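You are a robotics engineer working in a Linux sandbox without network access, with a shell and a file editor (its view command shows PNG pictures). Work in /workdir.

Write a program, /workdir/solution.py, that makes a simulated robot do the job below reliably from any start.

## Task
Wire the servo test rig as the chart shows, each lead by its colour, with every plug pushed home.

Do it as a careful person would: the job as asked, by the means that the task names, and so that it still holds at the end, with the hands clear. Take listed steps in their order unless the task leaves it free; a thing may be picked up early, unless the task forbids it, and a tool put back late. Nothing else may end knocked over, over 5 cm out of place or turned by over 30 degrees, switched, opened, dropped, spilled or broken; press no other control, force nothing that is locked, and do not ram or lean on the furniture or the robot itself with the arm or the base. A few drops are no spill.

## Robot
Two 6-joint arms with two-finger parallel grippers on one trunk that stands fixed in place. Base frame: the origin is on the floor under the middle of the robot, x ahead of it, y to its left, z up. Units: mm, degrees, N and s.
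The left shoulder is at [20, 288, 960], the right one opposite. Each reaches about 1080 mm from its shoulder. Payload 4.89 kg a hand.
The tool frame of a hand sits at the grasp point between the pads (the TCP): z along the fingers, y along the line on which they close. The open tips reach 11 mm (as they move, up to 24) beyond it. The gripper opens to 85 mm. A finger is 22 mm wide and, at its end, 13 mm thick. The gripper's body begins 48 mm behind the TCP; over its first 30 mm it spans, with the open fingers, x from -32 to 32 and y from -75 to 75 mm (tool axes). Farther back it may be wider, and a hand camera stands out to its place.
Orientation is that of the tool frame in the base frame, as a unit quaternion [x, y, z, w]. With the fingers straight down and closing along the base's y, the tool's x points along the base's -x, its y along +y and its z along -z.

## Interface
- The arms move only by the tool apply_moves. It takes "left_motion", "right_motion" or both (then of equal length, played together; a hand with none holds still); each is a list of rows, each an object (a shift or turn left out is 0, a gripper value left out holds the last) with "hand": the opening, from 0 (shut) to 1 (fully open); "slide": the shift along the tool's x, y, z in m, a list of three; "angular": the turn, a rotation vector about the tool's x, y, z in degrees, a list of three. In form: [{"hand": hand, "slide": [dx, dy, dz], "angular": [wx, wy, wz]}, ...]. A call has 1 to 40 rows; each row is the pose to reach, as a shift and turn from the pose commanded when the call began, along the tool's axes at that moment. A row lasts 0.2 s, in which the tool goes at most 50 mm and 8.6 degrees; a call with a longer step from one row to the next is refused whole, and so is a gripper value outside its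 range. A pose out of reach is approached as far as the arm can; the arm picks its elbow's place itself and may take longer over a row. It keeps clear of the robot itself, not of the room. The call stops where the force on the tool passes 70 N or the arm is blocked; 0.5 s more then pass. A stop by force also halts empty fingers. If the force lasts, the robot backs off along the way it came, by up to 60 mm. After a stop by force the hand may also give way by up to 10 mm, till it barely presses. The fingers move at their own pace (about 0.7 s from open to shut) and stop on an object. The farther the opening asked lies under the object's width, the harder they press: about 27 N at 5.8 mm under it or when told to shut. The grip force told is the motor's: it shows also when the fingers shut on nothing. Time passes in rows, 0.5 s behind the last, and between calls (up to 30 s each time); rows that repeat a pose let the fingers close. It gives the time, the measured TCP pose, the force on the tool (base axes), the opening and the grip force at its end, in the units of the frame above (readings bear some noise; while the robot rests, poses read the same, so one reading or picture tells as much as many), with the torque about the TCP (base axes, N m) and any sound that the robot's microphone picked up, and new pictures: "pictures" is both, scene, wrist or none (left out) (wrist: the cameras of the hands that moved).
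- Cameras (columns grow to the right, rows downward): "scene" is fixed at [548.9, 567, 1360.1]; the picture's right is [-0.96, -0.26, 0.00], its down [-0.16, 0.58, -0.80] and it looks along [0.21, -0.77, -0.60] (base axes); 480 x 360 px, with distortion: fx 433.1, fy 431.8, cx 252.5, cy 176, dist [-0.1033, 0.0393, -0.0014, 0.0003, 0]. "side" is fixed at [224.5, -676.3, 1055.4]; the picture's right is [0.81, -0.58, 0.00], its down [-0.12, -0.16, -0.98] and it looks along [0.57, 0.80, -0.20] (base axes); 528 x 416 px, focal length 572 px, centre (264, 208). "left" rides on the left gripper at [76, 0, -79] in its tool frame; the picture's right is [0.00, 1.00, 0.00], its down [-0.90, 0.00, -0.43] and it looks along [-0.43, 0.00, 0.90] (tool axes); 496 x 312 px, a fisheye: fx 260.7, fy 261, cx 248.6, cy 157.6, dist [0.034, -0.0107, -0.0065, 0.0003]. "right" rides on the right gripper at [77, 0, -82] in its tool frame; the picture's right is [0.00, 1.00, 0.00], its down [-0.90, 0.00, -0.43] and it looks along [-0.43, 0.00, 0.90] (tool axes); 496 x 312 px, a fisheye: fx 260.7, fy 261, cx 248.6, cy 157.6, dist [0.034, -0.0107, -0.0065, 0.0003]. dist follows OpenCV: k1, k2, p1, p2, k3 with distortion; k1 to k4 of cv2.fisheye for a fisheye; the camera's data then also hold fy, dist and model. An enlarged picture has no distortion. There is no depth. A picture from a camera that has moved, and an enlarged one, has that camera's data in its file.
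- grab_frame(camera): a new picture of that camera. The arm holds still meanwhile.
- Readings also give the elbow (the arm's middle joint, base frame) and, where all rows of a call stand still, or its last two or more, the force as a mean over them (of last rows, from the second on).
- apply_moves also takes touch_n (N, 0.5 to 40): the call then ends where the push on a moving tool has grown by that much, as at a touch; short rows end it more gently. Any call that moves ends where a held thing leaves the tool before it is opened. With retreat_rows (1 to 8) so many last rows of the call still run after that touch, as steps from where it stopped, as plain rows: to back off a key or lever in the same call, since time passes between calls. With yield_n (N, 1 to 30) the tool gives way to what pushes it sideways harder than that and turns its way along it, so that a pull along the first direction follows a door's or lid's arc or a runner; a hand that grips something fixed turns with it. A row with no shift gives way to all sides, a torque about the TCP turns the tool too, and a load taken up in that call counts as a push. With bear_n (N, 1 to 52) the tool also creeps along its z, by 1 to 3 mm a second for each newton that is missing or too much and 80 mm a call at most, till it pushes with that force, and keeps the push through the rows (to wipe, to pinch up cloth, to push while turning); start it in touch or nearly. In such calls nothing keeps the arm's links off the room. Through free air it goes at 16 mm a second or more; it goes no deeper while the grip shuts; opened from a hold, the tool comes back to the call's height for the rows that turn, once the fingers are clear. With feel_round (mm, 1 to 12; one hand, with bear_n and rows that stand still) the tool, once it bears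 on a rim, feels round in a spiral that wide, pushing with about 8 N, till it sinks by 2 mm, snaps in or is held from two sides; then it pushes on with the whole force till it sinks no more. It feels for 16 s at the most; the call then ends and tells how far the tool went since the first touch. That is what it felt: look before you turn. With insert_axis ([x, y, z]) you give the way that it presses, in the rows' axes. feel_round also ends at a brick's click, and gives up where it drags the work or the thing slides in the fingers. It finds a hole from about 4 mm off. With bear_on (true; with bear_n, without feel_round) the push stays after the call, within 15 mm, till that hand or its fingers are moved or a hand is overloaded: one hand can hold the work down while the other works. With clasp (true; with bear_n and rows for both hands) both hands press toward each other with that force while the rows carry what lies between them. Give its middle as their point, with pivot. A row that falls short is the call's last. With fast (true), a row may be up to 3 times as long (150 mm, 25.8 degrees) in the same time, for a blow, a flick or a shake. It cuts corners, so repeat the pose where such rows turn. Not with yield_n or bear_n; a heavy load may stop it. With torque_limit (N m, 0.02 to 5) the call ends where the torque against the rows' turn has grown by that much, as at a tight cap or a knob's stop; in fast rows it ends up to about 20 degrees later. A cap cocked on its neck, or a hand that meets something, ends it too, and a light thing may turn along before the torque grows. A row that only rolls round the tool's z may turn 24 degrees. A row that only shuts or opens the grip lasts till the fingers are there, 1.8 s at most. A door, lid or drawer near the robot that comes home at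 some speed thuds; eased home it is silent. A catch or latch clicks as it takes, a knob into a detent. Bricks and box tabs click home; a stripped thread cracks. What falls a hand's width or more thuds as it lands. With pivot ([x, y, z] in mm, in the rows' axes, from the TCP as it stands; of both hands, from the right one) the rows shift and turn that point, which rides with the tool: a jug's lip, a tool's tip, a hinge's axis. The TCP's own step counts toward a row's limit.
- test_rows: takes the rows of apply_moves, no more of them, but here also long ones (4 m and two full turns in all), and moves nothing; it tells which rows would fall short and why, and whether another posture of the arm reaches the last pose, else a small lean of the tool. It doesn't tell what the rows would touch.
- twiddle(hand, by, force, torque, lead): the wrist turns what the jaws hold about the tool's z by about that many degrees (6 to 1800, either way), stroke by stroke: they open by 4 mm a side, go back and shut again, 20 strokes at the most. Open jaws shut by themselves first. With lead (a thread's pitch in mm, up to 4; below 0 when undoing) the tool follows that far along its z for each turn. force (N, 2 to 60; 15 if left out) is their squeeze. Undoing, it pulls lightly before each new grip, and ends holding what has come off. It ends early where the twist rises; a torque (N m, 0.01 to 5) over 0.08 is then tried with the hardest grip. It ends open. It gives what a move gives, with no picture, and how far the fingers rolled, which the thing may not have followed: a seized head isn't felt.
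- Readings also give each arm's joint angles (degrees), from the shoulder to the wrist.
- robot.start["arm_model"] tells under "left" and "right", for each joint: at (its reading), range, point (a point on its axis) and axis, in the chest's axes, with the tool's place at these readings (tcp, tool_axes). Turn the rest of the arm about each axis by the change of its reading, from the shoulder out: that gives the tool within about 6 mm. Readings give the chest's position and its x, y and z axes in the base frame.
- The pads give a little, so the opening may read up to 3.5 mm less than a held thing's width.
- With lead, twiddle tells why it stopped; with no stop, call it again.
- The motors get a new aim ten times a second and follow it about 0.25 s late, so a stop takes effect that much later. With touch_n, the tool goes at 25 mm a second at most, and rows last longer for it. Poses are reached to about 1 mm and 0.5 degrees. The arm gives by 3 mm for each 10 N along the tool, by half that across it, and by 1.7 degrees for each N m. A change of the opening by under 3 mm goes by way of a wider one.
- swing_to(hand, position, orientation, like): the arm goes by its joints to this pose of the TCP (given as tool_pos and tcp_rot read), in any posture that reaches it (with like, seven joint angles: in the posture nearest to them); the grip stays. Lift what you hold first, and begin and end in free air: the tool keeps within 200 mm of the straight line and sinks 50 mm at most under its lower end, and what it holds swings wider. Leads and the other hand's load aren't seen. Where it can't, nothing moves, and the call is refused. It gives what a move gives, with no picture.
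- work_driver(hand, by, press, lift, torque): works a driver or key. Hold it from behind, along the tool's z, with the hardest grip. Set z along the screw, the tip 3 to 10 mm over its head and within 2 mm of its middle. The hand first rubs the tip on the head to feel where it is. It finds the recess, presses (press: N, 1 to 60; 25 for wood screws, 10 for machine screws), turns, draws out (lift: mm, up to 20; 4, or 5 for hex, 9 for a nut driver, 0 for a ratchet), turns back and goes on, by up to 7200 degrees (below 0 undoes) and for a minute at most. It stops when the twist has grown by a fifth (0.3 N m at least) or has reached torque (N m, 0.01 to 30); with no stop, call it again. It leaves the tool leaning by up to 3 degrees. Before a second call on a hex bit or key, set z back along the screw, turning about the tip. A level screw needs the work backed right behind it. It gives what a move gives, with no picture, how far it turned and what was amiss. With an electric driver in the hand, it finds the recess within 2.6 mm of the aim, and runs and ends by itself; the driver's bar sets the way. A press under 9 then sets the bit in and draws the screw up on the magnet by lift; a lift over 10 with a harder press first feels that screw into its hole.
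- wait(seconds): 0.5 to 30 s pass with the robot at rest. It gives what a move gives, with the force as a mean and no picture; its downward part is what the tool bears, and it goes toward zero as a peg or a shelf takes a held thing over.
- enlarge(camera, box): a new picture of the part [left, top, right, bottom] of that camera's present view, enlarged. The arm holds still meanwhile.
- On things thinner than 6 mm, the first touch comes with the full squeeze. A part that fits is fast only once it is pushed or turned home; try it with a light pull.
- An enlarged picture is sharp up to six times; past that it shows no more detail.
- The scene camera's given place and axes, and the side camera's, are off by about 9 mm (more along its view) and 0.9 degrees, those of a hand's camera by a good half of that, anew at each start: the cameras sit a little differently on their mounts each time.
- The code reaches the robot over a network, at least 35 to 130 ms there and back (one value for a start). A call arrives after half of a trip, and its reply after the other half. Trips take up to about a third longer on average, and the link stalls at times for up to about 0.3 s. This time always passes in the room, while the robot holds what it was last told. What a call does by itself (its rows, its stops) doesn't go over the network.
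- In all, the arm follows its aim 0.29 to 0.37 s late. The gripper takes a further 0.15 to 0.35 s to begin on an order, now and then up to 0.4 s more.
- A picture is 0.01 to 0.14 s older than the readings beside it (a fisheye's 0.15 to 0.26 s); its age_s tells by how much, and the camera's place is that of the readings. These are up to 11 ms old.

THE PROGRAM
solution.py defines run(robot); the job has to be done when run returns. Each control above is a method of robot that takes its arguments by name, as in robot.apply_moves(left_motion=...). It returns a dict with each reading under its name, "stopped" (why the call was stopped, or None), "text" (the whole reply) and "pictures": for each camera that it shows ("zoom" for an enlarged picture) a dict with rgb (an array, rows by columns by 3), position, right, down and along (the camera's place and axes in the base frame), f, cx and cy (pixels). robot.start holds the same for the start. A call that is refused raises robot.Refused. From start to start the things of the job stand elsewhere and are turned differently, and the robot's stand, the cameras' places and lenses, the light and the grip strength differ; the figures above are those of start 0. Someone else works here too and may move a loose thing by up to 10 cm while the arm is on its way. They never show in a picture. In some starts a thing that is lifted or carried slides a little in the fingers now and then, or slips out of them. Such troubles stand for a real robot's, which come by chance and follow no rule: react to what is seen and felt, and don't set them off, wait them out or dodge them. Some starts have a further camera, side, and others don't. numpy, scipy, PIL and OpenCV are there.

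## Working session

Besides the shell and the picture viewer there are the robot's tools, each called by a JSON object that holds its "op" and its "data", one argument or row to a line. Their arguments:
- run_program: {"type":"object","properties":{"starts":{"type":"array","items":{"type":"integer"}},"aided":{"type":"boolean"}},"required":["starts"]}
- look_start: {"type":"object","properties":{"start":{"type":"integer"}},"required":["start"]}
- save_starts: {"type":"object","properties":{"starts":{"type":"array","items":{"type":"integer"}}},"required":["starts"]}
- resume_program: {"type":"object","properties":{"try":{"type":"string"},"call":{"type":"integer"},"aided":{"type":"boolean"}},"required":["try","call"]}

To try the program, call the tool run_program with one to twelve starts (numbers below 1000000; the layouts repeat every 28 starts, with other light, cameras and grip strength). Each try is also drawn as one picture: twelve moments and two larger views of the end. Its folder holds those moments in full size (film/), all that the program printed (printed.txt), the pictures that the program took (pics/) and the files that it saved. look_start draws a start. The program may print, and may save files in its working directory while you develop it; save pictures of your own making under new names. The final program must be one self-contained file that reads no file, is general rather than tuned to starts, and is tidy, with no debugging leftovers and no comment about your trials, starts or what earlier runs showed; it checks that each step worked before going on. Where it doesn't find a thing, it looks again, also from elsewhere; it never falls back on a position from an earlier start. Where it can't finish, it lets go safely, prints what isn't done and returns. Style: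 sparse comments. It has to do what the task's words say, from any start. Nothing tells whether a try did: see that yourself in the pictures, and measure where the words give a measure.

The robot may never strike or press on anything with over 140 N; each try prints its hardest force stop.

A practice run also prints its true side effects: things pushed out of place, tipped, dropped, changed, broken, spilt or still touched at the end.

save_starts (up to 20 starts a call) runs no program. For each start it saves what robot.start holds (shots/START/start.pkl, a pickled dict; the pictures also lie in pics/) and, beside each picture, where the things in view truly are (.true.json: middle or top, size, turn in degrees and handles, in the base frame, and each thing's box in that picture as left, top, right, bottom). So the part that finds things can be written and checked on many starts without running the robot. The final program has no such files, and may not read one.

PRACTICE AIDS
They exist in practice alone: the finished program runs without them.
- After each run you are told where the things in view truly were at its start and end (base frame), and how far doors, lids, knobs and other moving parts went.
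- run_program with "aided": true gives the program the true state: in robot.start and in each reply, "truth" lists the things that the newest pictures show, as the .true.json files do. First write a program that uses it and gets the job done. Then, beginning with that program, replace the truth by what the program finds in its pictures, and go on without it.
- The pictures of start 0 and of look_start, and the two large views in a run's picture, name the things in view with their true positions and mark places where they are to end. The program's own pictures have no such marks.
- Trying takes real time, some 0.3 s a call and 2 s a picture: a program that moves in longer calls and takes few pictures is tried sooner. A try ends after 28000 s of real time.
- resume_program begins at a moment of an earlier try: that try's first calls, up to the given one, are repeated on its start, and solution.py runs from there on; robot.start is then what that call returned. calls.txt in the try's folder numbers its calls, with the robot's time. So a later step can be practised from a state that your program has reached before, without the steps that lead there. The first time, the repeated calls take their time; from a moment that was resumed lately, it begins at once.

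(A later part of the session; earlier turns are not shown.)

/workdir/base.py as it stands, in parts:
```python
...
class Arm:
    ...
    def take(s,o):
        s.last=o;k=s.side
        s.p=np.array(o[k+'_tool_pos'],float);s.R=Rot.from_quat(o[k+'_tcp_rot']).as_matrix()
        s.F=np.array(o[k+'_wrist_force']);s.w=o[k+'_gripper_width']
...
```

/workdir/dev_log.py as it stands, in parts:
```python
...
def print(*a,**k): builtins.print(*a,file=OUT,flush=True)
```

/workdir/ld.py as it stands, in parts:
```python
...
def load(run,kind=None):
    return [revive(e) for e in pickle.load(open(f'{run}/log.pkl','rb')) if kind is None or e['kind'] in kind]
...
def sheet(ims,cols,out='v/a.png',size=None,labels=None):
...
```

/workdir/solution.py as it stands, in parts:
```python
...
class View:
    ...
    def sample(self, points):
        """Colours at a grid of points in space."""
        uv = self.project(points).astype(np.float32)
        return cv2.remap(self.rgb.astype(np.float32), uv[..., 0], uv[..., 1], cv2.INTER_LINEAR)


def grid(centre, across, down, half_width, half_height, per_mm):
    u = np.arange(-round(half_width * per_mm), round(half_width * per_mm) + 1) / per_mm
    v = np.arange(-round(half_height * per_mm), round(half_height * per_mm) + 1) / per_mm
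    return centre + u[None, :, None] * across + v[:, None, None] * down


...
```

View /workdir/v/a.png

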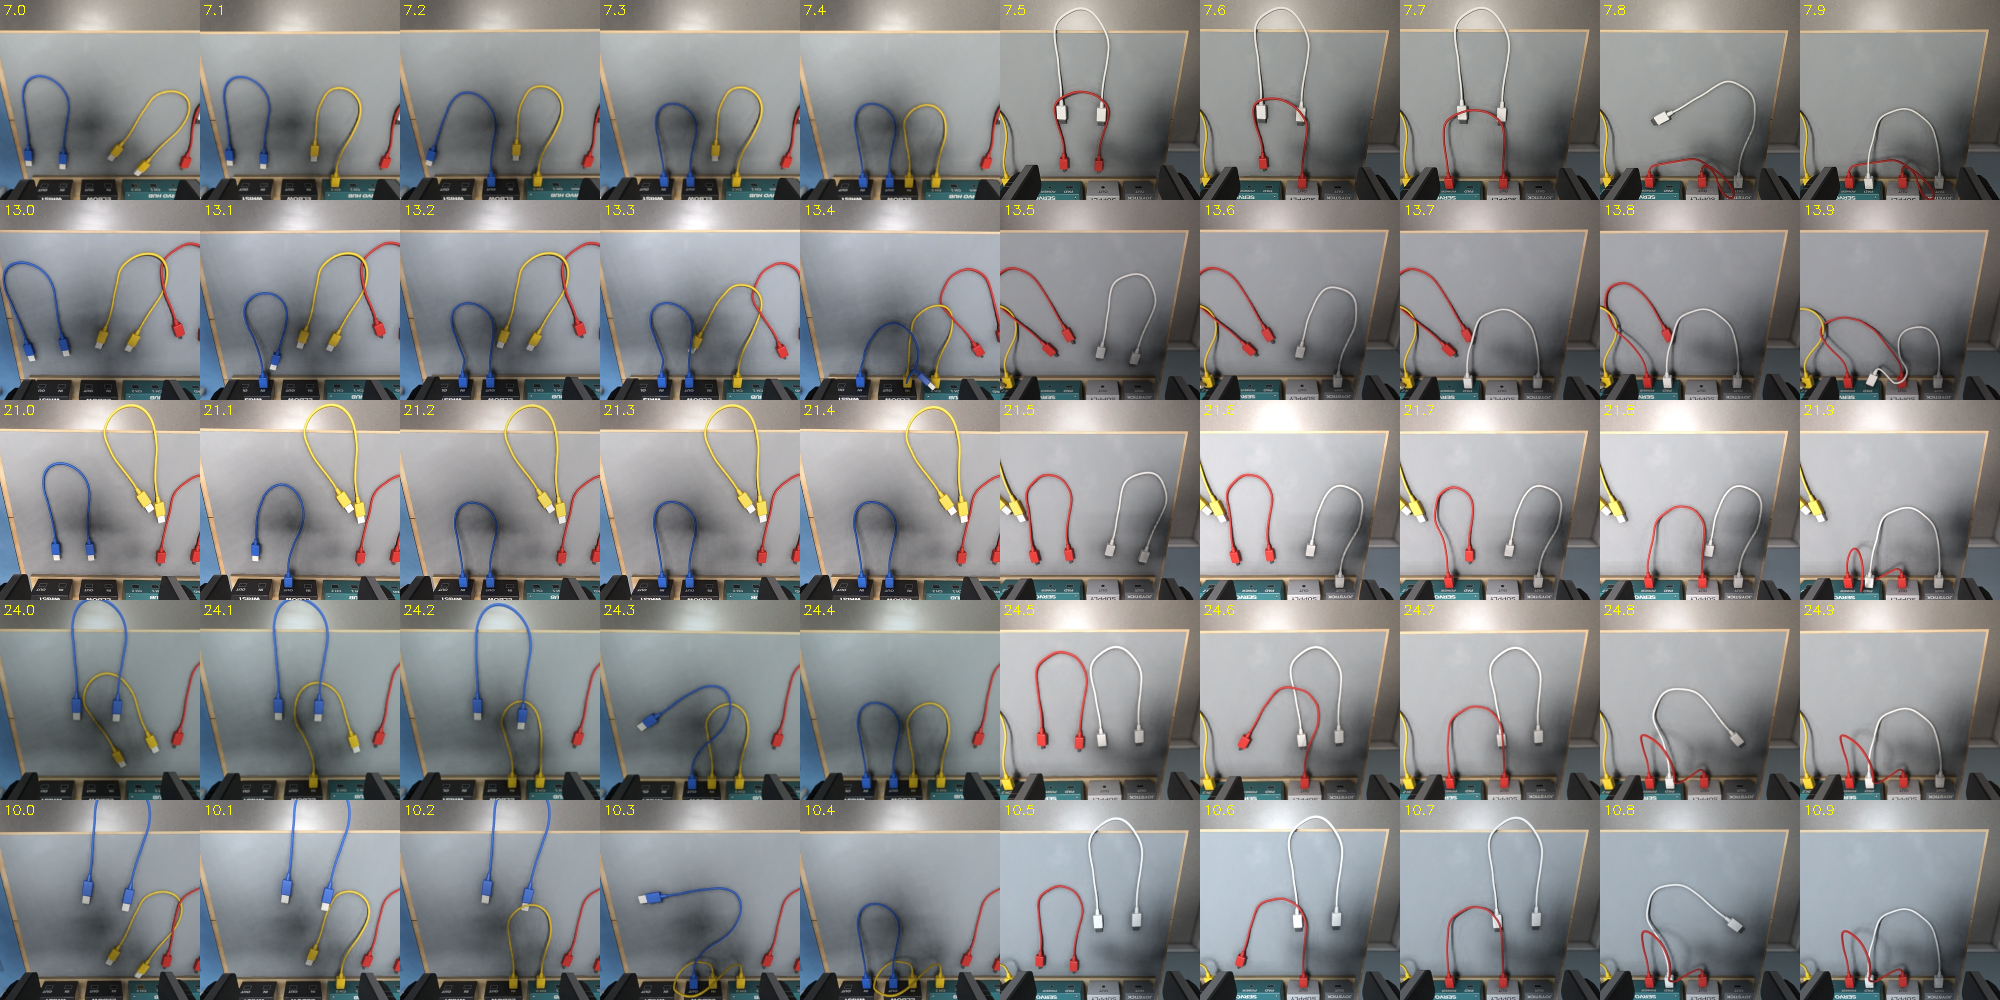

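```bash
cd /workdir; grep -B6 -A2 "line 185" runs/009_start12/out.txt | head -12; grep -n "pop" runs/009_start*/out.txt | cut -c1-100; grep -A9 "^white" runs/009_start9/out.txt | cut -c1-150; python3 - <<'E'
from ld import *
s=[];l=[]
for k,idx in ((13,(1,3,7)),(27,(2,3)),(21,(5,)),(7,(6,7)),(24,(6,)),(10,(2,6))):
    L=load(f'runs/009_start{k}',['held','hover'])
    H=[i for i,e in enumerate(L) if e['kind']=='held']
    for i in idx:
        s+=[L[H[i]-1]['view'].rgb,L[H[i]]['view'].rgb];l+=[f'{k}.{i}']*2
sheet(s,8,size=245,labels=l)
E
```

```text
  File "solution.py", line 459, in job
    hands[0].park(); calibrate(rig,hands[1],hands)
    ~~~~~~~~~~~~~^^
  File "solution.py", line 196, in park
    self.go(high, Pose([480, 380 * self.sign, 1020], stance()))
    ~~~~~~~^^^^^^^^^^^^^^^^^^^^^^^^^^^^^^^^^^^^^^^^^^^^^^^^^^^^
  File "solution.py", line 185, in go
    raise Trouble(f"the {self.side} hand did not arrive ({reply['stopped']})")
<run_path>.Trouble: the left hand did not arrive (None)
runs/009_start13/out.txt:40:   [124] ['heard: pop']
runs/009_start13/out.txt:79:   [214] ['heard: pop']
runs/009_start9/out.txt:74:   [207] ['heard: pop']
white [808.3 151.3 748. ] -26 -> JOYSTICK OUT
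   down None [137 t=188] [801.6 156.2 770.5] F [-0.2  0.3  0.8] w 29.8
   shut [138 t=190] [801.3 156.3 770.4] F [ 0.3 -0.3 -0.2] w 16.2
   front [139 t=193] [819.5 161.3 795.3] F [ 0.5 -0.2 -0.3] w 16.2
   in hand error [ 0.5 -0.2  0.1] -91.0 90
   [145] ['heard: snap']
   push gap -0.7 None [145 t=200] [843.4 161.5 794.5] F [-11.3  -0.1   4.2] w 16.2
   open [146 t=202] [843.3 161.5 794.4] F [-0.1 -0.5 -0.1] w 25.3
   -> [([851.0, 162.0, 772.0], -90.0, 90), ([778.0, 90.0, 748.0], -114.0, 90)]
white [779.4  89.4 748. ] -24 -> PAD
   down None [159 t=216] [771.   91.2 769. ] F [-0.2  0.2 -0.4] w 30.5
   shut [160 t=218] [771.   91.3 769. ] F [-0.3 -1.1  0.3] w 16.0
   front [161 t=220] [819.   28.7 793.2] F [ 0.6 -0.1  0. ] w 16.0
   in hand error [ 0.   0.4 -0.2] -91.0 90
   [167] ['heard: snap']
   push gap -1.0 None [167 t=227] [843.9  27.3 793.3] F [-7.3 -0.4 -0.5] w 16.0
   open [168 t=229] [843.9  27.3 793.3] F [-0.8 -0.4  0.5] w 25.3
   -> [([851.0, 162.0, 772.0], -90.0, 90), ([850.0, 27.0, 772.0], -90.0, 89)]
red [748.9 -98.7 748. ] 20 -> POWER
```

View /workdir/v/a.png

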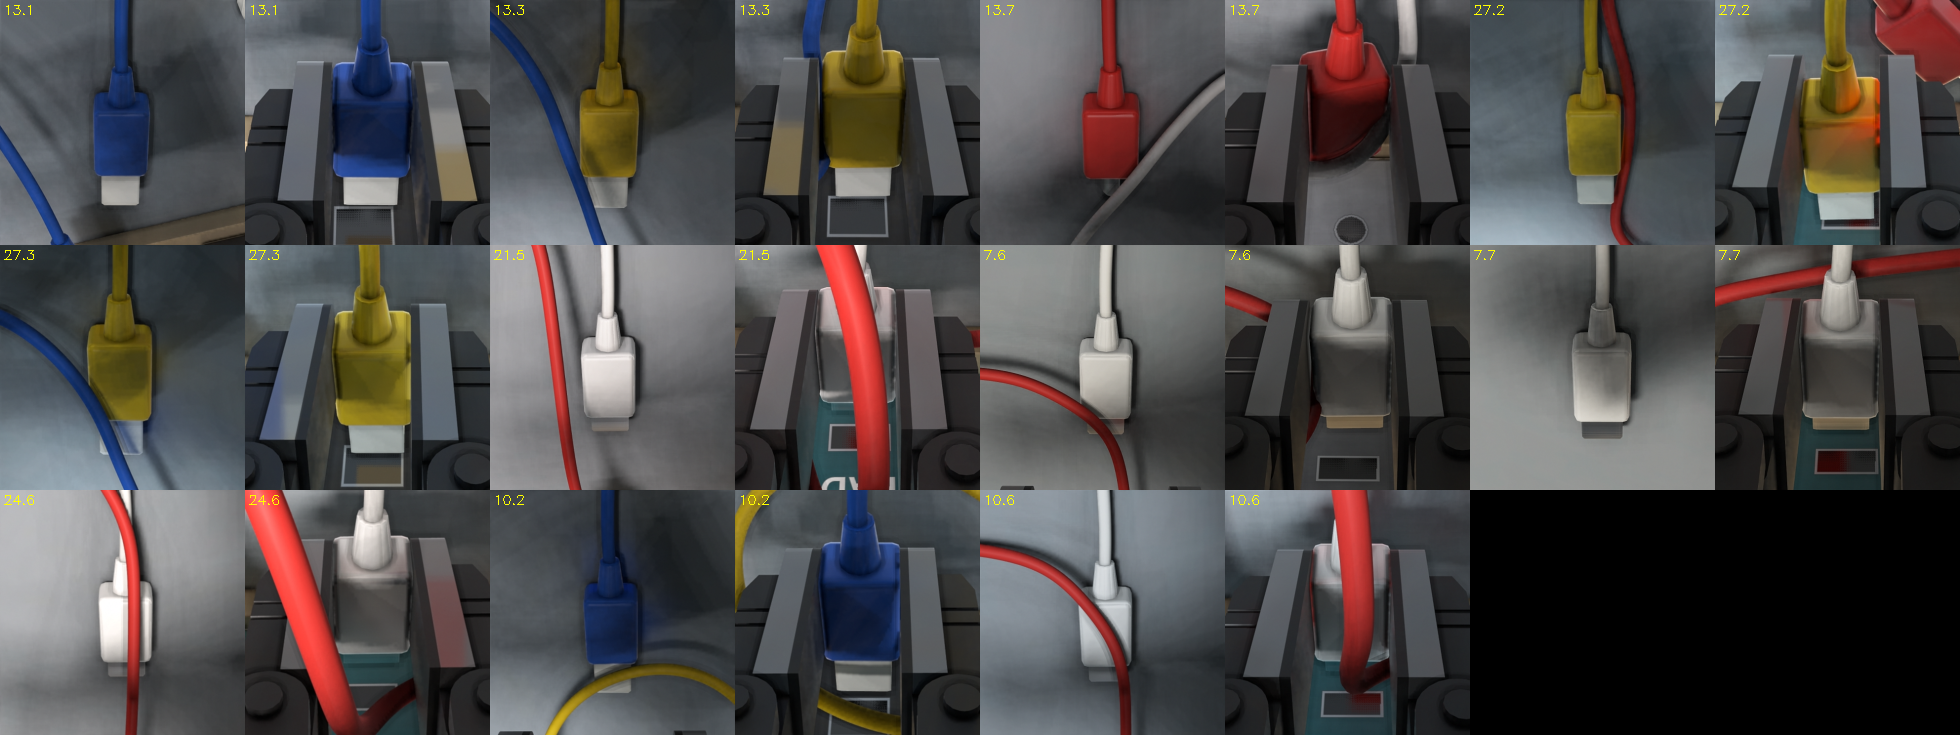

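```bash
cd /workdir; sed -n 60,82p runs/009_start9/out.txt | cut -c1-150; tail -4 runs/009_start12/calls.txt; python3 - <<'E'
from ld import *
L=load('runs/009_start9')
s=[e['view'].rgb for e in L if e['kind'] in ('survey','hover','held','seated')][-6:]
s+=[cv2.imread(f)[:,:,::-1] for f in sorted(glob.glob('runs/009_start12/film/*.png'))[-2:]]
e=load('runs/009_start12',['chart'])[0]; print(e['view'].pose.p)
sheet(s,4,size=400)
E
```

```text
   front [183 t=248] [817.8 -10.2 793.2] F [-0.1  0.2  0.7] w 16.1
   in hand error [0.6 0.2 0.1] -90.0 89
   [186] ['heard: snap']
   push gap -0.6 None [186 t=252] [843.2 -10.5 793.3] F [-13.2   1.7   1.7] w 16.1
   open [187 t=254] [843.1 -10.5 793.3] F [-0.8  0.2  0. ] w 25.3
   -> [([802.0, 34.0, 748.0], -85.0, 90), ([851.0, -10.0, 772.0], -90.0, 90)]
red [803.   34.1 748. ] 5 -> SUPPLY OUT
   down None [200 t=268] [794.5  33.8 769.3] F [ 0.1 -1.2  0.5] w 29.8
   shut [201 t=270] [794.5  33.8 769.3] F [ 0.2 -0.2 -0.1] w 16.1
   front [202 t=272] [818.6  92.7 792.3] F [-0.7 -0.8 -0.7] w 16.1
   in hand error [-0.   0.3  0. ] -90.0 90
   [205] ['heard: snap']
   push gap -1.1 None [205 t=276] [843.8  92.5 793.8] F [-12.1   0.4   3. ] w 16.1
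   open [206 t=279] [843.6  92.6 793.8] F [-1.  -0.5  0. ] w 25.1
   [207] ['heard: pop']
   -> [([851.0, 93.0, 772.0], -90.0, 88), ([851.0, -10.0, 772.0], -90.0, 90)]
21 27.9 s enlarge
22 30.9 s apply_moves
23 31.0 s enlarge
24 34.5 s apply_moves
[ 634.3  -32.6 1056.2]
```

View /workdir/v/a.png

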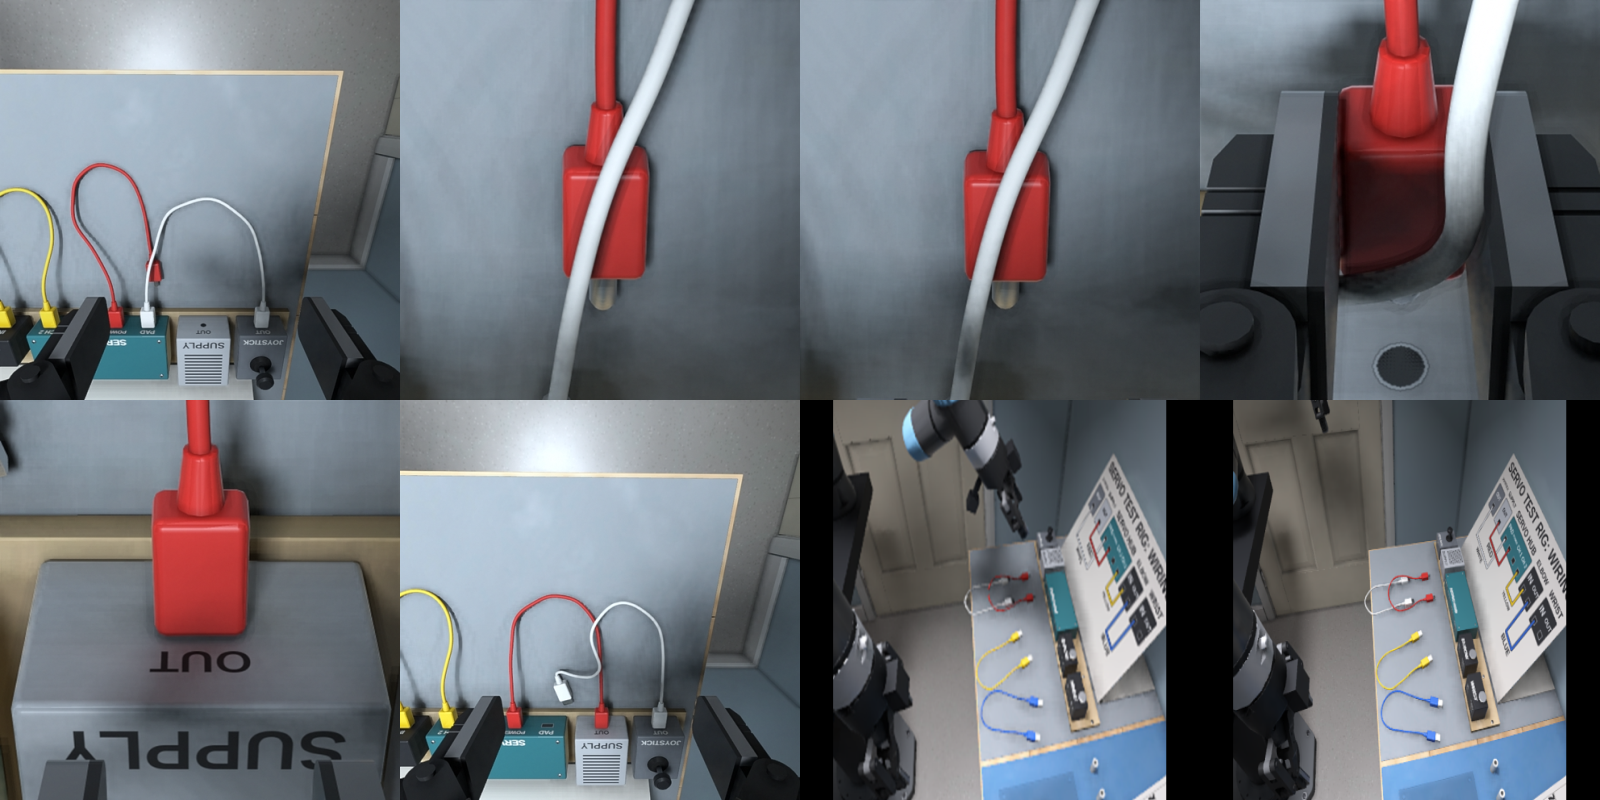

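```bash
cd /workdir; cat base.py > solution.py; cat >> solution.py <<'E'
def run(robot):
    s=robot.start; side='left' if s['left_gripper_width']<20 else 'right'
    A=Arm(robot,side); x0=A.p[0]; out=[]
    for k in range(14):
        d=A.R.T@np.array([-0.5,0,0])/1000
        o=robot.apply_moves(**{side+'_motion':[dict(slide=list(d))]*3}); A.take(o)
        out.append(f"{A.p[0]-x0:.1f}:{A.F[0]:.1f}"+('!' if 'heard' in o['text'] else ''))
    print(' '.join(out))
    rows=[dict(slide=list(A.R.T@np.array(d)/1000)) for d in ([0,0,50],[300,0,50])]
    t=robot.test_rows(**{side+'_motion':rows}); print(t['text'][:600],list(t))
    t=robot.test_rows(**{side+'_motion':rows[:1]}); print(t['text'][:300])
E
python3 - <<'E'
from ld import *
L=load('runs/009_start24')
e=[e for e in L if e['kind']=='survey'][0]; rig=e['rig']
v=e['view']; v2=[e for e in L if e['kind']=='survey'][5]['view']; v3=[e for e in L if e['kind']=='chart'][0]['view']
ims=[]
for z in (742,750,754):
    ims.append(np.hstack([w.sample(grid(np.array([850,y,z]),-Y,-X,40,25,6)) for w,y in ((v,-100),(v2,120),(v3,20))]))
ims.append(np.hstack([w.sample(grid(np.array([rig.p[0],y,rig.p[2]]),-Y,-Z,80,50,3)) for w,y in ((v,-100),(v2,150),(v3,20))]))
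for im in ims:
    for k in range(0,301,30): im[k,::4]=(0,255,0)
sheet(ims,1)
E
```

```text
(no output)
```

{"op": "resume_program", "data": {
  "try": "008_start15",
  "call": 57
}}

```text
start 15: the program ran to its end; ended at 95 s after 16 calls; force stops 0; side effects: rig yellow lead b is still touched; picture: runs/010_start15/film.png
truly, at the start (base frame, mm): white rig lead middle [600.0, 181.0, 743.0]; white rig plug middle [678.0, 238.0, 748.0], turned -75.0 degrees; white rig plug middle [696.0, 173.0, 748.0], turned -75.0 degrees; red rig lead middle [715.0, 213.0, 745.0]; red rig plug middle [805.0, 265.0, 748.0], turned -106.0 degrees; red rig plug middle [786.0, 200.0, 748.0], turned -106.0 degrees; yellow rig lead middle [709.0, 3.0, 745.0]; yellow rig plug middle [794.0, 55.0, 748.0], turned -81.0 degrees; yellow rig plug middle [806.0, -12.0, 748.0], turned -77.0 degrees; blue rig lead middle [665.0, -98.0, 745.0]; blue rig plug middle [756.0, -82.0, 748.0], turned -101.0 degrees; blue rig plug middle [759.0, -128.0, 748.0], turned -91.0 degrees; clear fan cover middle [743.0, -290.0, 753.0], turned 0.0 degrees; white cover spacer middle [898.0, -225.0, 758.0], turned 180.0 degrees
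truly, at the end (base frame, mm): white rig lead middle [600.0, 181.0, 743.0]; white rig plug middle [678.0, 238.0, 748.0], turned -75.0 degrees; white rig plug middle [696.0, 173.0, 748.0], turned -75.0 degrees; red rig lead middle [715.0, 213.0, 745.0]; red rig plug middle [805.0, 265.0, 748.0], turned -106.0 degrees; red rig plug middle [786.0, 200.0, 748.0], turned -106.0 degrees; yellow rig lead middle [736.0, 10.0, 752.0]; yellow rig plug middle [794.0, 56.0, 748.0], turned -85.0 degrees; yellow rig plug middle [851.0, 9.0, 772.0], turned -90.0 degrees; blue rig lead middle [665.0, -98.0, 745.0]; blue rig plug middle [756.0, -82.0, 748.0], turned -101.0 degrees; blue rig plug middle [759.0, -128.0, 748.0], turned -91.0 degrees; wiring chart middle [1044.0, 99.0, 875.0], turned -90.0 degrees; white cover spacer middle [898.0, -225.0, 758.0], turned 180.0 degrees; white cover spacer middle [898.0, -275.0, 758.0], turned 180.0 degrees; clear fan cover middle [743.0, -290.0, 753.0], turned 0.0 degrees
0.0:-12.3 0.0:-12.2 -0.1:-7.5 -0.1:-8.1 -0.1:-7.9 -0.1:-8.5 -0.2:-4.3 -0.2:-1.2 -0.2:-0.4 -0.3:3.2 -0.3:4.1 -0.4:6.3 -0.4:7.0 -1.6:6.9
right hand would fall short: row 2 (row 2: joint 3 at its end (1 is at the shoulder); short by 215.0 mm and 0.0 degrees; no clear posture reaches the last pose from here) ['stopped', 'text', 'right hand would fall short', 'pictures']
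every row is in reach
```

{"op": "resume_program", "data": {
  "try": "008_start15",
  "call": 148
}}

```text
start 15: the program ran to its end; ended at 216 s after 16 calls; force stops 0; side effects: rig red lead a is still touched; picture: runs/011_start15/film.png
truly, at the start (base frame, mm): white rig lead middle [600.0, 181.0, 743.0]; white rig plug middle [678.0, 238.0, 748.0], turned -75.0 degrees; white rig plug middle [696.0, 173.0, 748.0], turned -75.0 degrees; red rig lead middle [715.0, 213.0, 745.0]; red rig plug middle [805.0, 265.0, 748.0], turned -106.0 degrees; red rig plug middle [786.0, 200.0, 748.0], turned -106.0 degrees; yellow rig lead middle [709.0, 3.0, 745.0]; yellow rig plug middle [794.0, 55.0, 748.0], turned -81.0 degrees; yellow rig plug middle [806.0, -12.0, 748.0], turned -77.0 degrees; blue rig lead middle [665.0, -98.0, 745.0]; blue rig plug middle [756.0, -82.0, 748.0], turned -101.0 degrees; blue rig plug middle [759.0, -128.0, 748.0], turned -91.0 degrees; clear fan cover middle [743.0, -290.0, 753.0], turned 0.0 degrees; white cover spacer middle [898.0, -225.0, 758.0], turned 180.0 degrees
truly, at the end (base frame, mm): white rig lead middle [605.0, 182.0, 744.0]; white rig plug middle [678.0, 238.0, 748.0], turned -75.0 degrees; white rig plug middle [706.0, 179.0, 748.0], turned -75.0 degrees; red rig lead middle [738.0, 197.0, 752.0]; red rig plug middle [849.0, 243.0, 772.0], turned -90.0 degrees; red rig plug middle [787.0, 198.0, 748.0], turned -95.0 degrees; yellow rig lead middle [761.0, 34.0, 758.0]; yellow rig plug middle [853.0, 62.0, 772.0], turned -90.0 degrees; yellow rig plug middle [853.0, 9.0, 772.0], turned -90.0 degrees; blue rig lead middle [755.0, -65.0, 749.0]; blue rig plug middle [838.0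, -31.0, 752.0], turned -89.0 degrees; blue rig plug middle [850.0, -81.0, 772.0], turned -91.0 degrees; wiring chart middle [1044.0, 99.0, 875.0], turned -90.0 degrees; clear fan cover middle [743.0, -290.0, 753.0], turned 0.0 degrees
0.0:-8.0 0.0:-7.9 0.0:-4.9 -0.1:-1.8 -0.1:-1.0 -0.1:-1.5 -0.2:1.3 -0.2:3.8 -0.2:4.6 -0.2:4.3 -0.8:4.0 -0.8:4.4 -1.3:7.0 -2.0:7.4
left hand would fall short: row 2 (row 2: joint 3 at its end (1 is at the shoulder); short by 128.0 mm and 0.0 degrees; no clear posture reaches the last pose from here) ['stopped', 'text', 'left hand would fall short', 'pictures']
every row is in reach
```

{"op": "resume_program", "data": {
  "try": "008_start15",
  "call": 211
}}

```text
start 15: the program ran to its end; ended at 294 s after 16 calls; force stops 0; side effects: none; picture: runs/012_start15/film.png
truly, at the start (base frame, mm): white rig lead middle [600.0, 181.0, 743.0]; white rig plug middle [678.0, 238.0, 748.0], turned -75.0 degrees; white rig plug middle [696.0, 173.0, 748.0], turned -75.0 degrees; red rig lead middle [715.0, 213.0, 745.0]; red rig plug middle [805.0, 265.0, 748.0], turned -106.0 degrees; red rig plug middle [786.0, 200.0, 748.0], turned -106.0 degrees; yellow rig lead middle [709.0, 3.0, 745.0]; yellow rig plug middle [794.0, 55.0, 748.0], turned -81.0 degrees; yellow rig plug middle [806.0, -12.0, 748.0], turned -77.0 degrees; blue rig lead middle [665.0, -98.0, 745.0]; blue rig plug middle [756.0, -82.0, 748.0], turned -101.0 degrees; blue rig plug middle [759.0, -128.0, 748.0], turned -91.0 degrees; clear fan cover middle [743.0, -290.0, 753.0], turned 0.0 degrees; white cover spacer middle [898.0, -225.0, 758.0], turned 180.0 degrees
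truly, at the end (base frame, mm): white rig lead middle [622.0, 164.0, 745.0]; white rig plug middle [679.0, 238.0, 748.0], turned -72.0 degrees; white rig plug middle [735.0, 142.0, 748.0], turned -83.0 degrees; red rig lead middle [769.0, 165.0, 755.0]; red rig plug middle [850.0, 242.0, 771.0], turned -89.0 degrees; red rig plug middle [851.0, 140.0, 772.0], turned -90.0 degrees; yellow rig lead middle [761.0, 34.0, 758.0]; yellow rig plug middle [853.0, 62.0, 772.0], turned -90.0 degrees; yellow rig plug middle [853.0, 9.0, 772.0], turned -90.0 degrees; blue rig lead middle [755.0, -65.0, 749.0]; blue rig plug middle [838.0, -31.0, 752.0], turned -89.0 degrees; blue rig plug middle [850.0, -81.0, 772.0], turned -91.0 degrees; wiring chart middle [1044.0, 99.0, 875.0], turned -90.0 degrees; clear fan cover middle [743.0, -290.0, 753.0], turned 0.0 degrees
0.0:0.7 0.0:0.1 -0.8:0.1 -1.3:0.0 -2.2:-1.1 -3.4:0.0 -3.4:0.1 -3.4:0.3 -3.4:0.1 -4.5:-1.0 -4.5:0.2 -5.6:0.7 -5.6:0.0 -6.0:-0.4
left hand would fall short: row 2 (row 2: joint 3 at its end (1 is at the shoulder); short by 118.0 mm and 0.0 degrees; no clear posture reaches the last pose from here) ['stopped', 'text', 'left hand would fall short', 'pictures']
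every row is in reach
```

View /workdir/v/a.png

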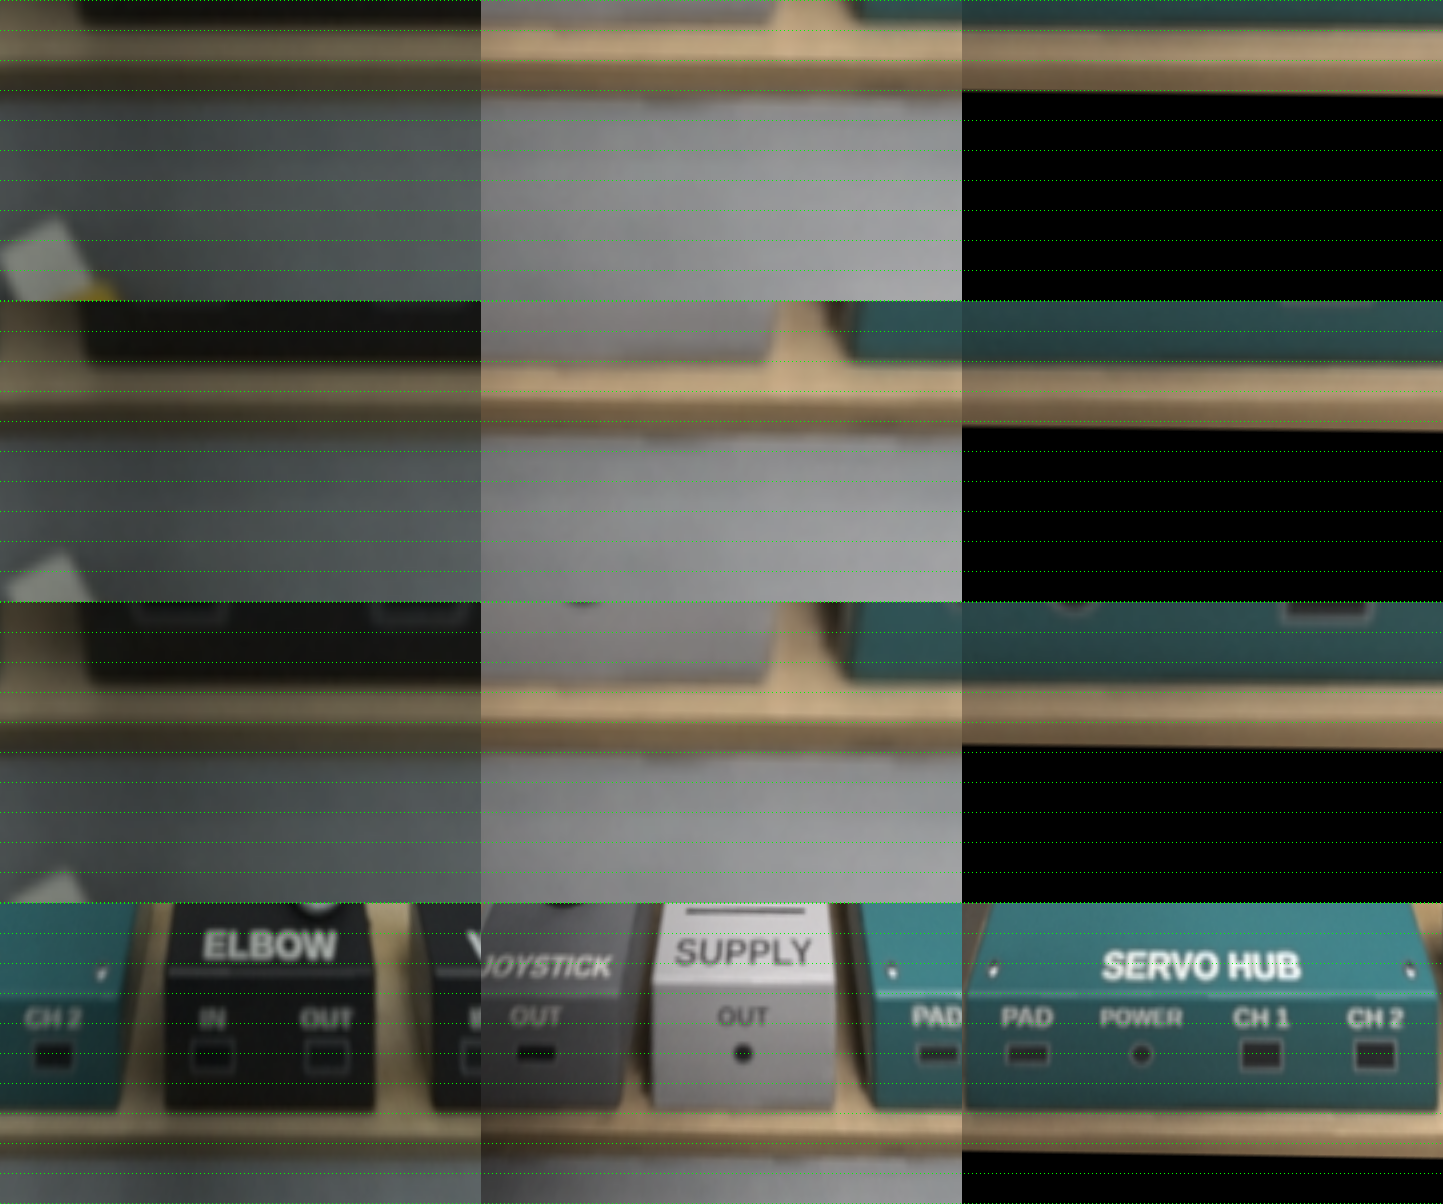

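```bash
cd /workdir && ls && ls runs && cat src/10_core.py
```

```text
ba0.pkl
ba0.py
base.py
cam.py
dev_log.py
ld.py
m.py
mont.py
pics
runs
shots
solution.py
src
start0
t1.py
t2.py
v
003_start0
004_start0
005_start0
006_start0
007_start0
007_start4
007_start8
008_start0
008_start15
009_start10
009_start12
009_start13
009_start21
009_start24
009_start27
009_start7
009_start9
010_start15
011_start15
012_start15
"""Wires the servo test rig as its chart shows. Lengths in mm, angles in degrees."""
import cv2
import numpy as np
from scipy.optimize import least_squares
from scipy.spatial.transform import Rotation

X, Y, Z = np.eye(3)

# The rig's sockets from left to right: name, offset from the hub's middle, shape,
# and the face's brightness between the hole (0) and its rim (1).
SOCKETS = [
    ("JOYSTICK OUT", 192, "flat", 0.55), ("SUPPLY OUT", 123, "round", 0.9),
    ("PAD", 58, "flat", 0.1), ("POWER", 20, "round", 0.1),
    ("CH 1", -20, "square", 0.1), ("CH 2", -58, "square", 0.1),
    ("ELBOW IN", -111, "square", 0.05), ("ELBOW OUT", -149, "square", 0.05),
    ("WRIST IN", -201, "square", 0.05), ("WRIST OUT", -239, "square", 0.05),
]
HOLES = {"flat": (13.0, 5.5), "round": (6.5, 6.5), "square": (13.2, 9.2)}
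SOCKET_HEIGHT = 30.0

SHAPES = {"white": "flat", "red": "round", "yellow": "square", "blue": "square"}
NOSES = {"flat": (9.0, 12.0, 4.5), "round": (10.0, 5.5, 5.5), "square": (13.0, 12.0, 8.0)}
BODY = np.array([22.0, 16.0, 12.0])

FULL_OPENING = 85.0
FINGER_REACH = 24.0
FINGER_WIDTH = 22.0
FINGER_THICKNESS = 13.0
LEAN = 12.0


class Trouble(Exception):
    pass


def turn(axis, degrees):
    return Rotation.from_rotvec(np.asarray(axis) * degrees, degrees=True).as_matrix()


def rotvec(matrix):
    return Rotation.from_matrix(matrix).as_rotvec(degrees=True)


def heading(direction):
    return np.degrees(np.arctan2(direction[1], direction[0]))


def wrap(degrees):
    return (degrees + 180) % 360 - 180


def unit(v):
    return v / (np.linalg.norm(v, axis=-1, keepdims=True) + 1e-9)


def stance(yaw=0.0, lean=LEAN, roll=0.0):
    """Tool axes with the fingers down, leaning towards the heading `yaw`."""
    return turn(Z, yaw) @ turn(X, roll) @ turn(Y, 180 - lean)


class Pose:
    def __init__(self, p, R):
        self.p, self.R = np.asarray(p, float), np.asarray(R, float)

    def __call__(self, points):
        return np.asarray(points) @ self.R.T + self.p

    def __matmul__(self, other):
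        return Pose(self(other.p), self.R @ other.R)

    def inverse(self):
        return Pose(-self.R.T @ self.p, self.R.T)

    def shifted(self, by):
        return Pose(self.p + by, self.R)

    def nudged(self, six):
        return self @ Pose(six[:3], turn(six[3:6], 1))

    @property
    def yaw(self):
        return heading(self.R[:, 0])


def camera_pose(picture):
    axes = np.column_stack([picture["right"], picture["down"], picture["along"]])
    return Pose(picture["position"], Rotation.from_matrix(axes).as_matrix())


class View:
    """A hand camera's picture with the camera's pose."""

    def __init__(self, picture, pose):
        self.picture, self.pose = picture, pose
        self.rgb = picture["rgb"]

    def project(self, points):
        c = self.picture
        q = (np.asarray(points) - self.pose.p) @ self.pose.R
        if c.get("model") == "fisheye":
            r = np.hypot(q[..., 0], q[..., 1]) + 1e-9
            t = np.arctan2(r, q[..., 2])
            scale = t * np.polyval([*c["dist"][::-1], 1.0], t * t) / r
        else:
            scale = 1 / np.maximum(q[..., 2], 1e-3)
        return q[..., :2] * scale[..., None] * (c["f"], c.get("fy", c["f"])) + (c["cx"], c["cy"])

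    def ray(self, pixel):
        c = self.picture
        q = (np.asarray(pixel, float) - (c["cx"], c["cy"])) / (c["f"], c.get("fy", c["f"]))
        if c.get("model") == "fisheye":
            r = t = np.linalg.norm(q) + 1e-9
            for _ in range(5):
                t = r / np.polyval([*c["dist"][::-1], 1.0], t * t)
            q = q / r * np.tan(t)
        return unit(self.pose.R @ np.append(q, 1.0))

    def inside(self, pixels, margin=0):
        h, w = self.rgb.shape[:2]
        return np.all((pixels >= margin) & (pixels <= np.array([w, h]) - 1 - margin), axis=-1)

    def sample(self, points):
        """Colours at a grid of points in space."""
        uv = self.project(points).astype(np.float32)
        return cv2.remap(self.rgb.astype(np.float32), uv[..., 0], uv[..., 1], cv2.INTER_LINEAR)


def grid(centre, across, down, half_width, half_height, per_mm):
    u = np.arange(-round(half_width * per_mm), round(half_width * per_mm) + 1) / per_mm
    v = np.arange(-round(half_height * per_mm), round(half_height * per_mm) + 1) / per_mm
    return centre + u[None, :, None] * across + v[:, None, None] * down


class Hand:
    def __init__(self, robot, side):
        self.robot, self.side = robot, side
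        self.sign = 1 if side == "left" else -1
        self.read(robot.start)
        self.lens = robot.start["pictures"][side]
        self.stated_mounts = [self.pose.inverse() @ camera_pose(self.lens)]
        self.mount_error = np.zeros(6)

    def read(self, reply):
        rotation = Rotation.from_quat(reply[self.side + "_tcp_rot"]).as_matrix()
        self.pose = Pose(reply[self.side + "_tool_pos"], rotation)
        self.force = np.array(reply[self.side + "_wrist_force"])
        self.width = reply[self.side + "_gripper_width"]
        return reply

    @property
    def mount(self):
        """The camera's pose in the tool frame."""
        p = np.mean([m.p for m in self.stated_mounts], axis=0)
        R = Rotation.from_matrix([m.R for m in self.stated_mounts]).mean().as_matrix()
        return Pose(p, R).nudged(self.mount_error)

    def rows(self, path, step):
        rows, back, last = [], self.pose.inverse(), Pose(np.zeros(3), np.eye(3))
        for target in path:
            goal = back @ target
            spin = rotvec(last.R.T @ goal.R)
            n = int(max(np.linalg.norm(goal.p - last.p) / step, np.linalg.norm(spin) / 7)) + 1
            for k in range(1, n + 1):
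                rows.append({"slide": list((last.p + (goal.p - last.p) * k / n) / 1000),
                             "angular": list(rotvec(last.R @ turn(spin, k / n)))})
            last = goal
        return rows

    def move(self, *path, step=40.0, opening=None, rest=0, **options):
        """Goes through the poses of `path`; no pose means standing still."""
        while True:
            rows = self.rows(path or [self.pose], step)
            rows += rows[-1:] * rest
            if len(rows) <= 40 or step >= 45:
                break
            step = min(step * 1.25, 45)
        if opening is not None:
            rows = [dict(row, hand=opening / FULL_OPENING) for row in rows]
        return self.read(self.robot.apply_moves(**{self.side + "_motion": rows}, **options))

    def go(self, *path, **options):
        """A move through free air."""
        reply = self.move(*path, **options)
        if reply["stopped"] or np.linalg.norm(self.pose.p - path[-1].p) > 8:
            raise Trouble(f"the {self.side} hand did not arrive ({reply['stopped']})")

    def settle(self, target, within=0.5):
        for _ in range(3):
            if (np.linalg.norm(self.pose.p - target.p) < within
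                    and np.linalg.norm(rotvec(self.pose.R.T @ target.R)) < 0.6):
                break
            self.go(target, touch_n=12)

    def park(self):
        high = self.pose.shifted(Z * max(0, 960 - self.pose.p[2]))
        self.go(high, Pose([480, 380 * self.sign, 1020], stance()))

    def aimed(self, target, distance, axes):
        """The tool pose that has `target` in the middle of the picture."""
        camera = Pose(np.zeros(3), axes) @ self.mount
        return Pose(target - distance * camera.R[:, 2] - camera.p, axes)

    def snapshot(self):
        picture = self.robot.grab_frame(camera=self.side)["pictures"][self.side]
        return View(picture, camera_pose(picture).nudged(self.mount_error))

    def look(self, points, margin=0.0):
        """An enlarged picture of the place round `points`."""
        points = np.atleast_2d(points)
        points = (points[:, None] + margin * np.vstack([np.eye(3), -np.eye(3)])).reshape(-1, 3)
        uv = View(self.lens, self.pose @ self.mount).project(points)
        size = np.array(self.lens["rgb"].shape[1::-1])
        low = np.clip(uv.min(axis=0), 0, size - 41)
        high = np.clip(uv.max(axis=0), low + 40, size - 1)
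        reply = self.robot.enlarge(camera=self.side, box=[int(v) for v in (*low, *high)])
        picture = reply["pictures"]["zoom"]
        self.stated_mounts.append(self.pose.inverse() @ camera_pose(picture))
        return View(picture, camera_pose(picture).nudged(self.mount_error))
```

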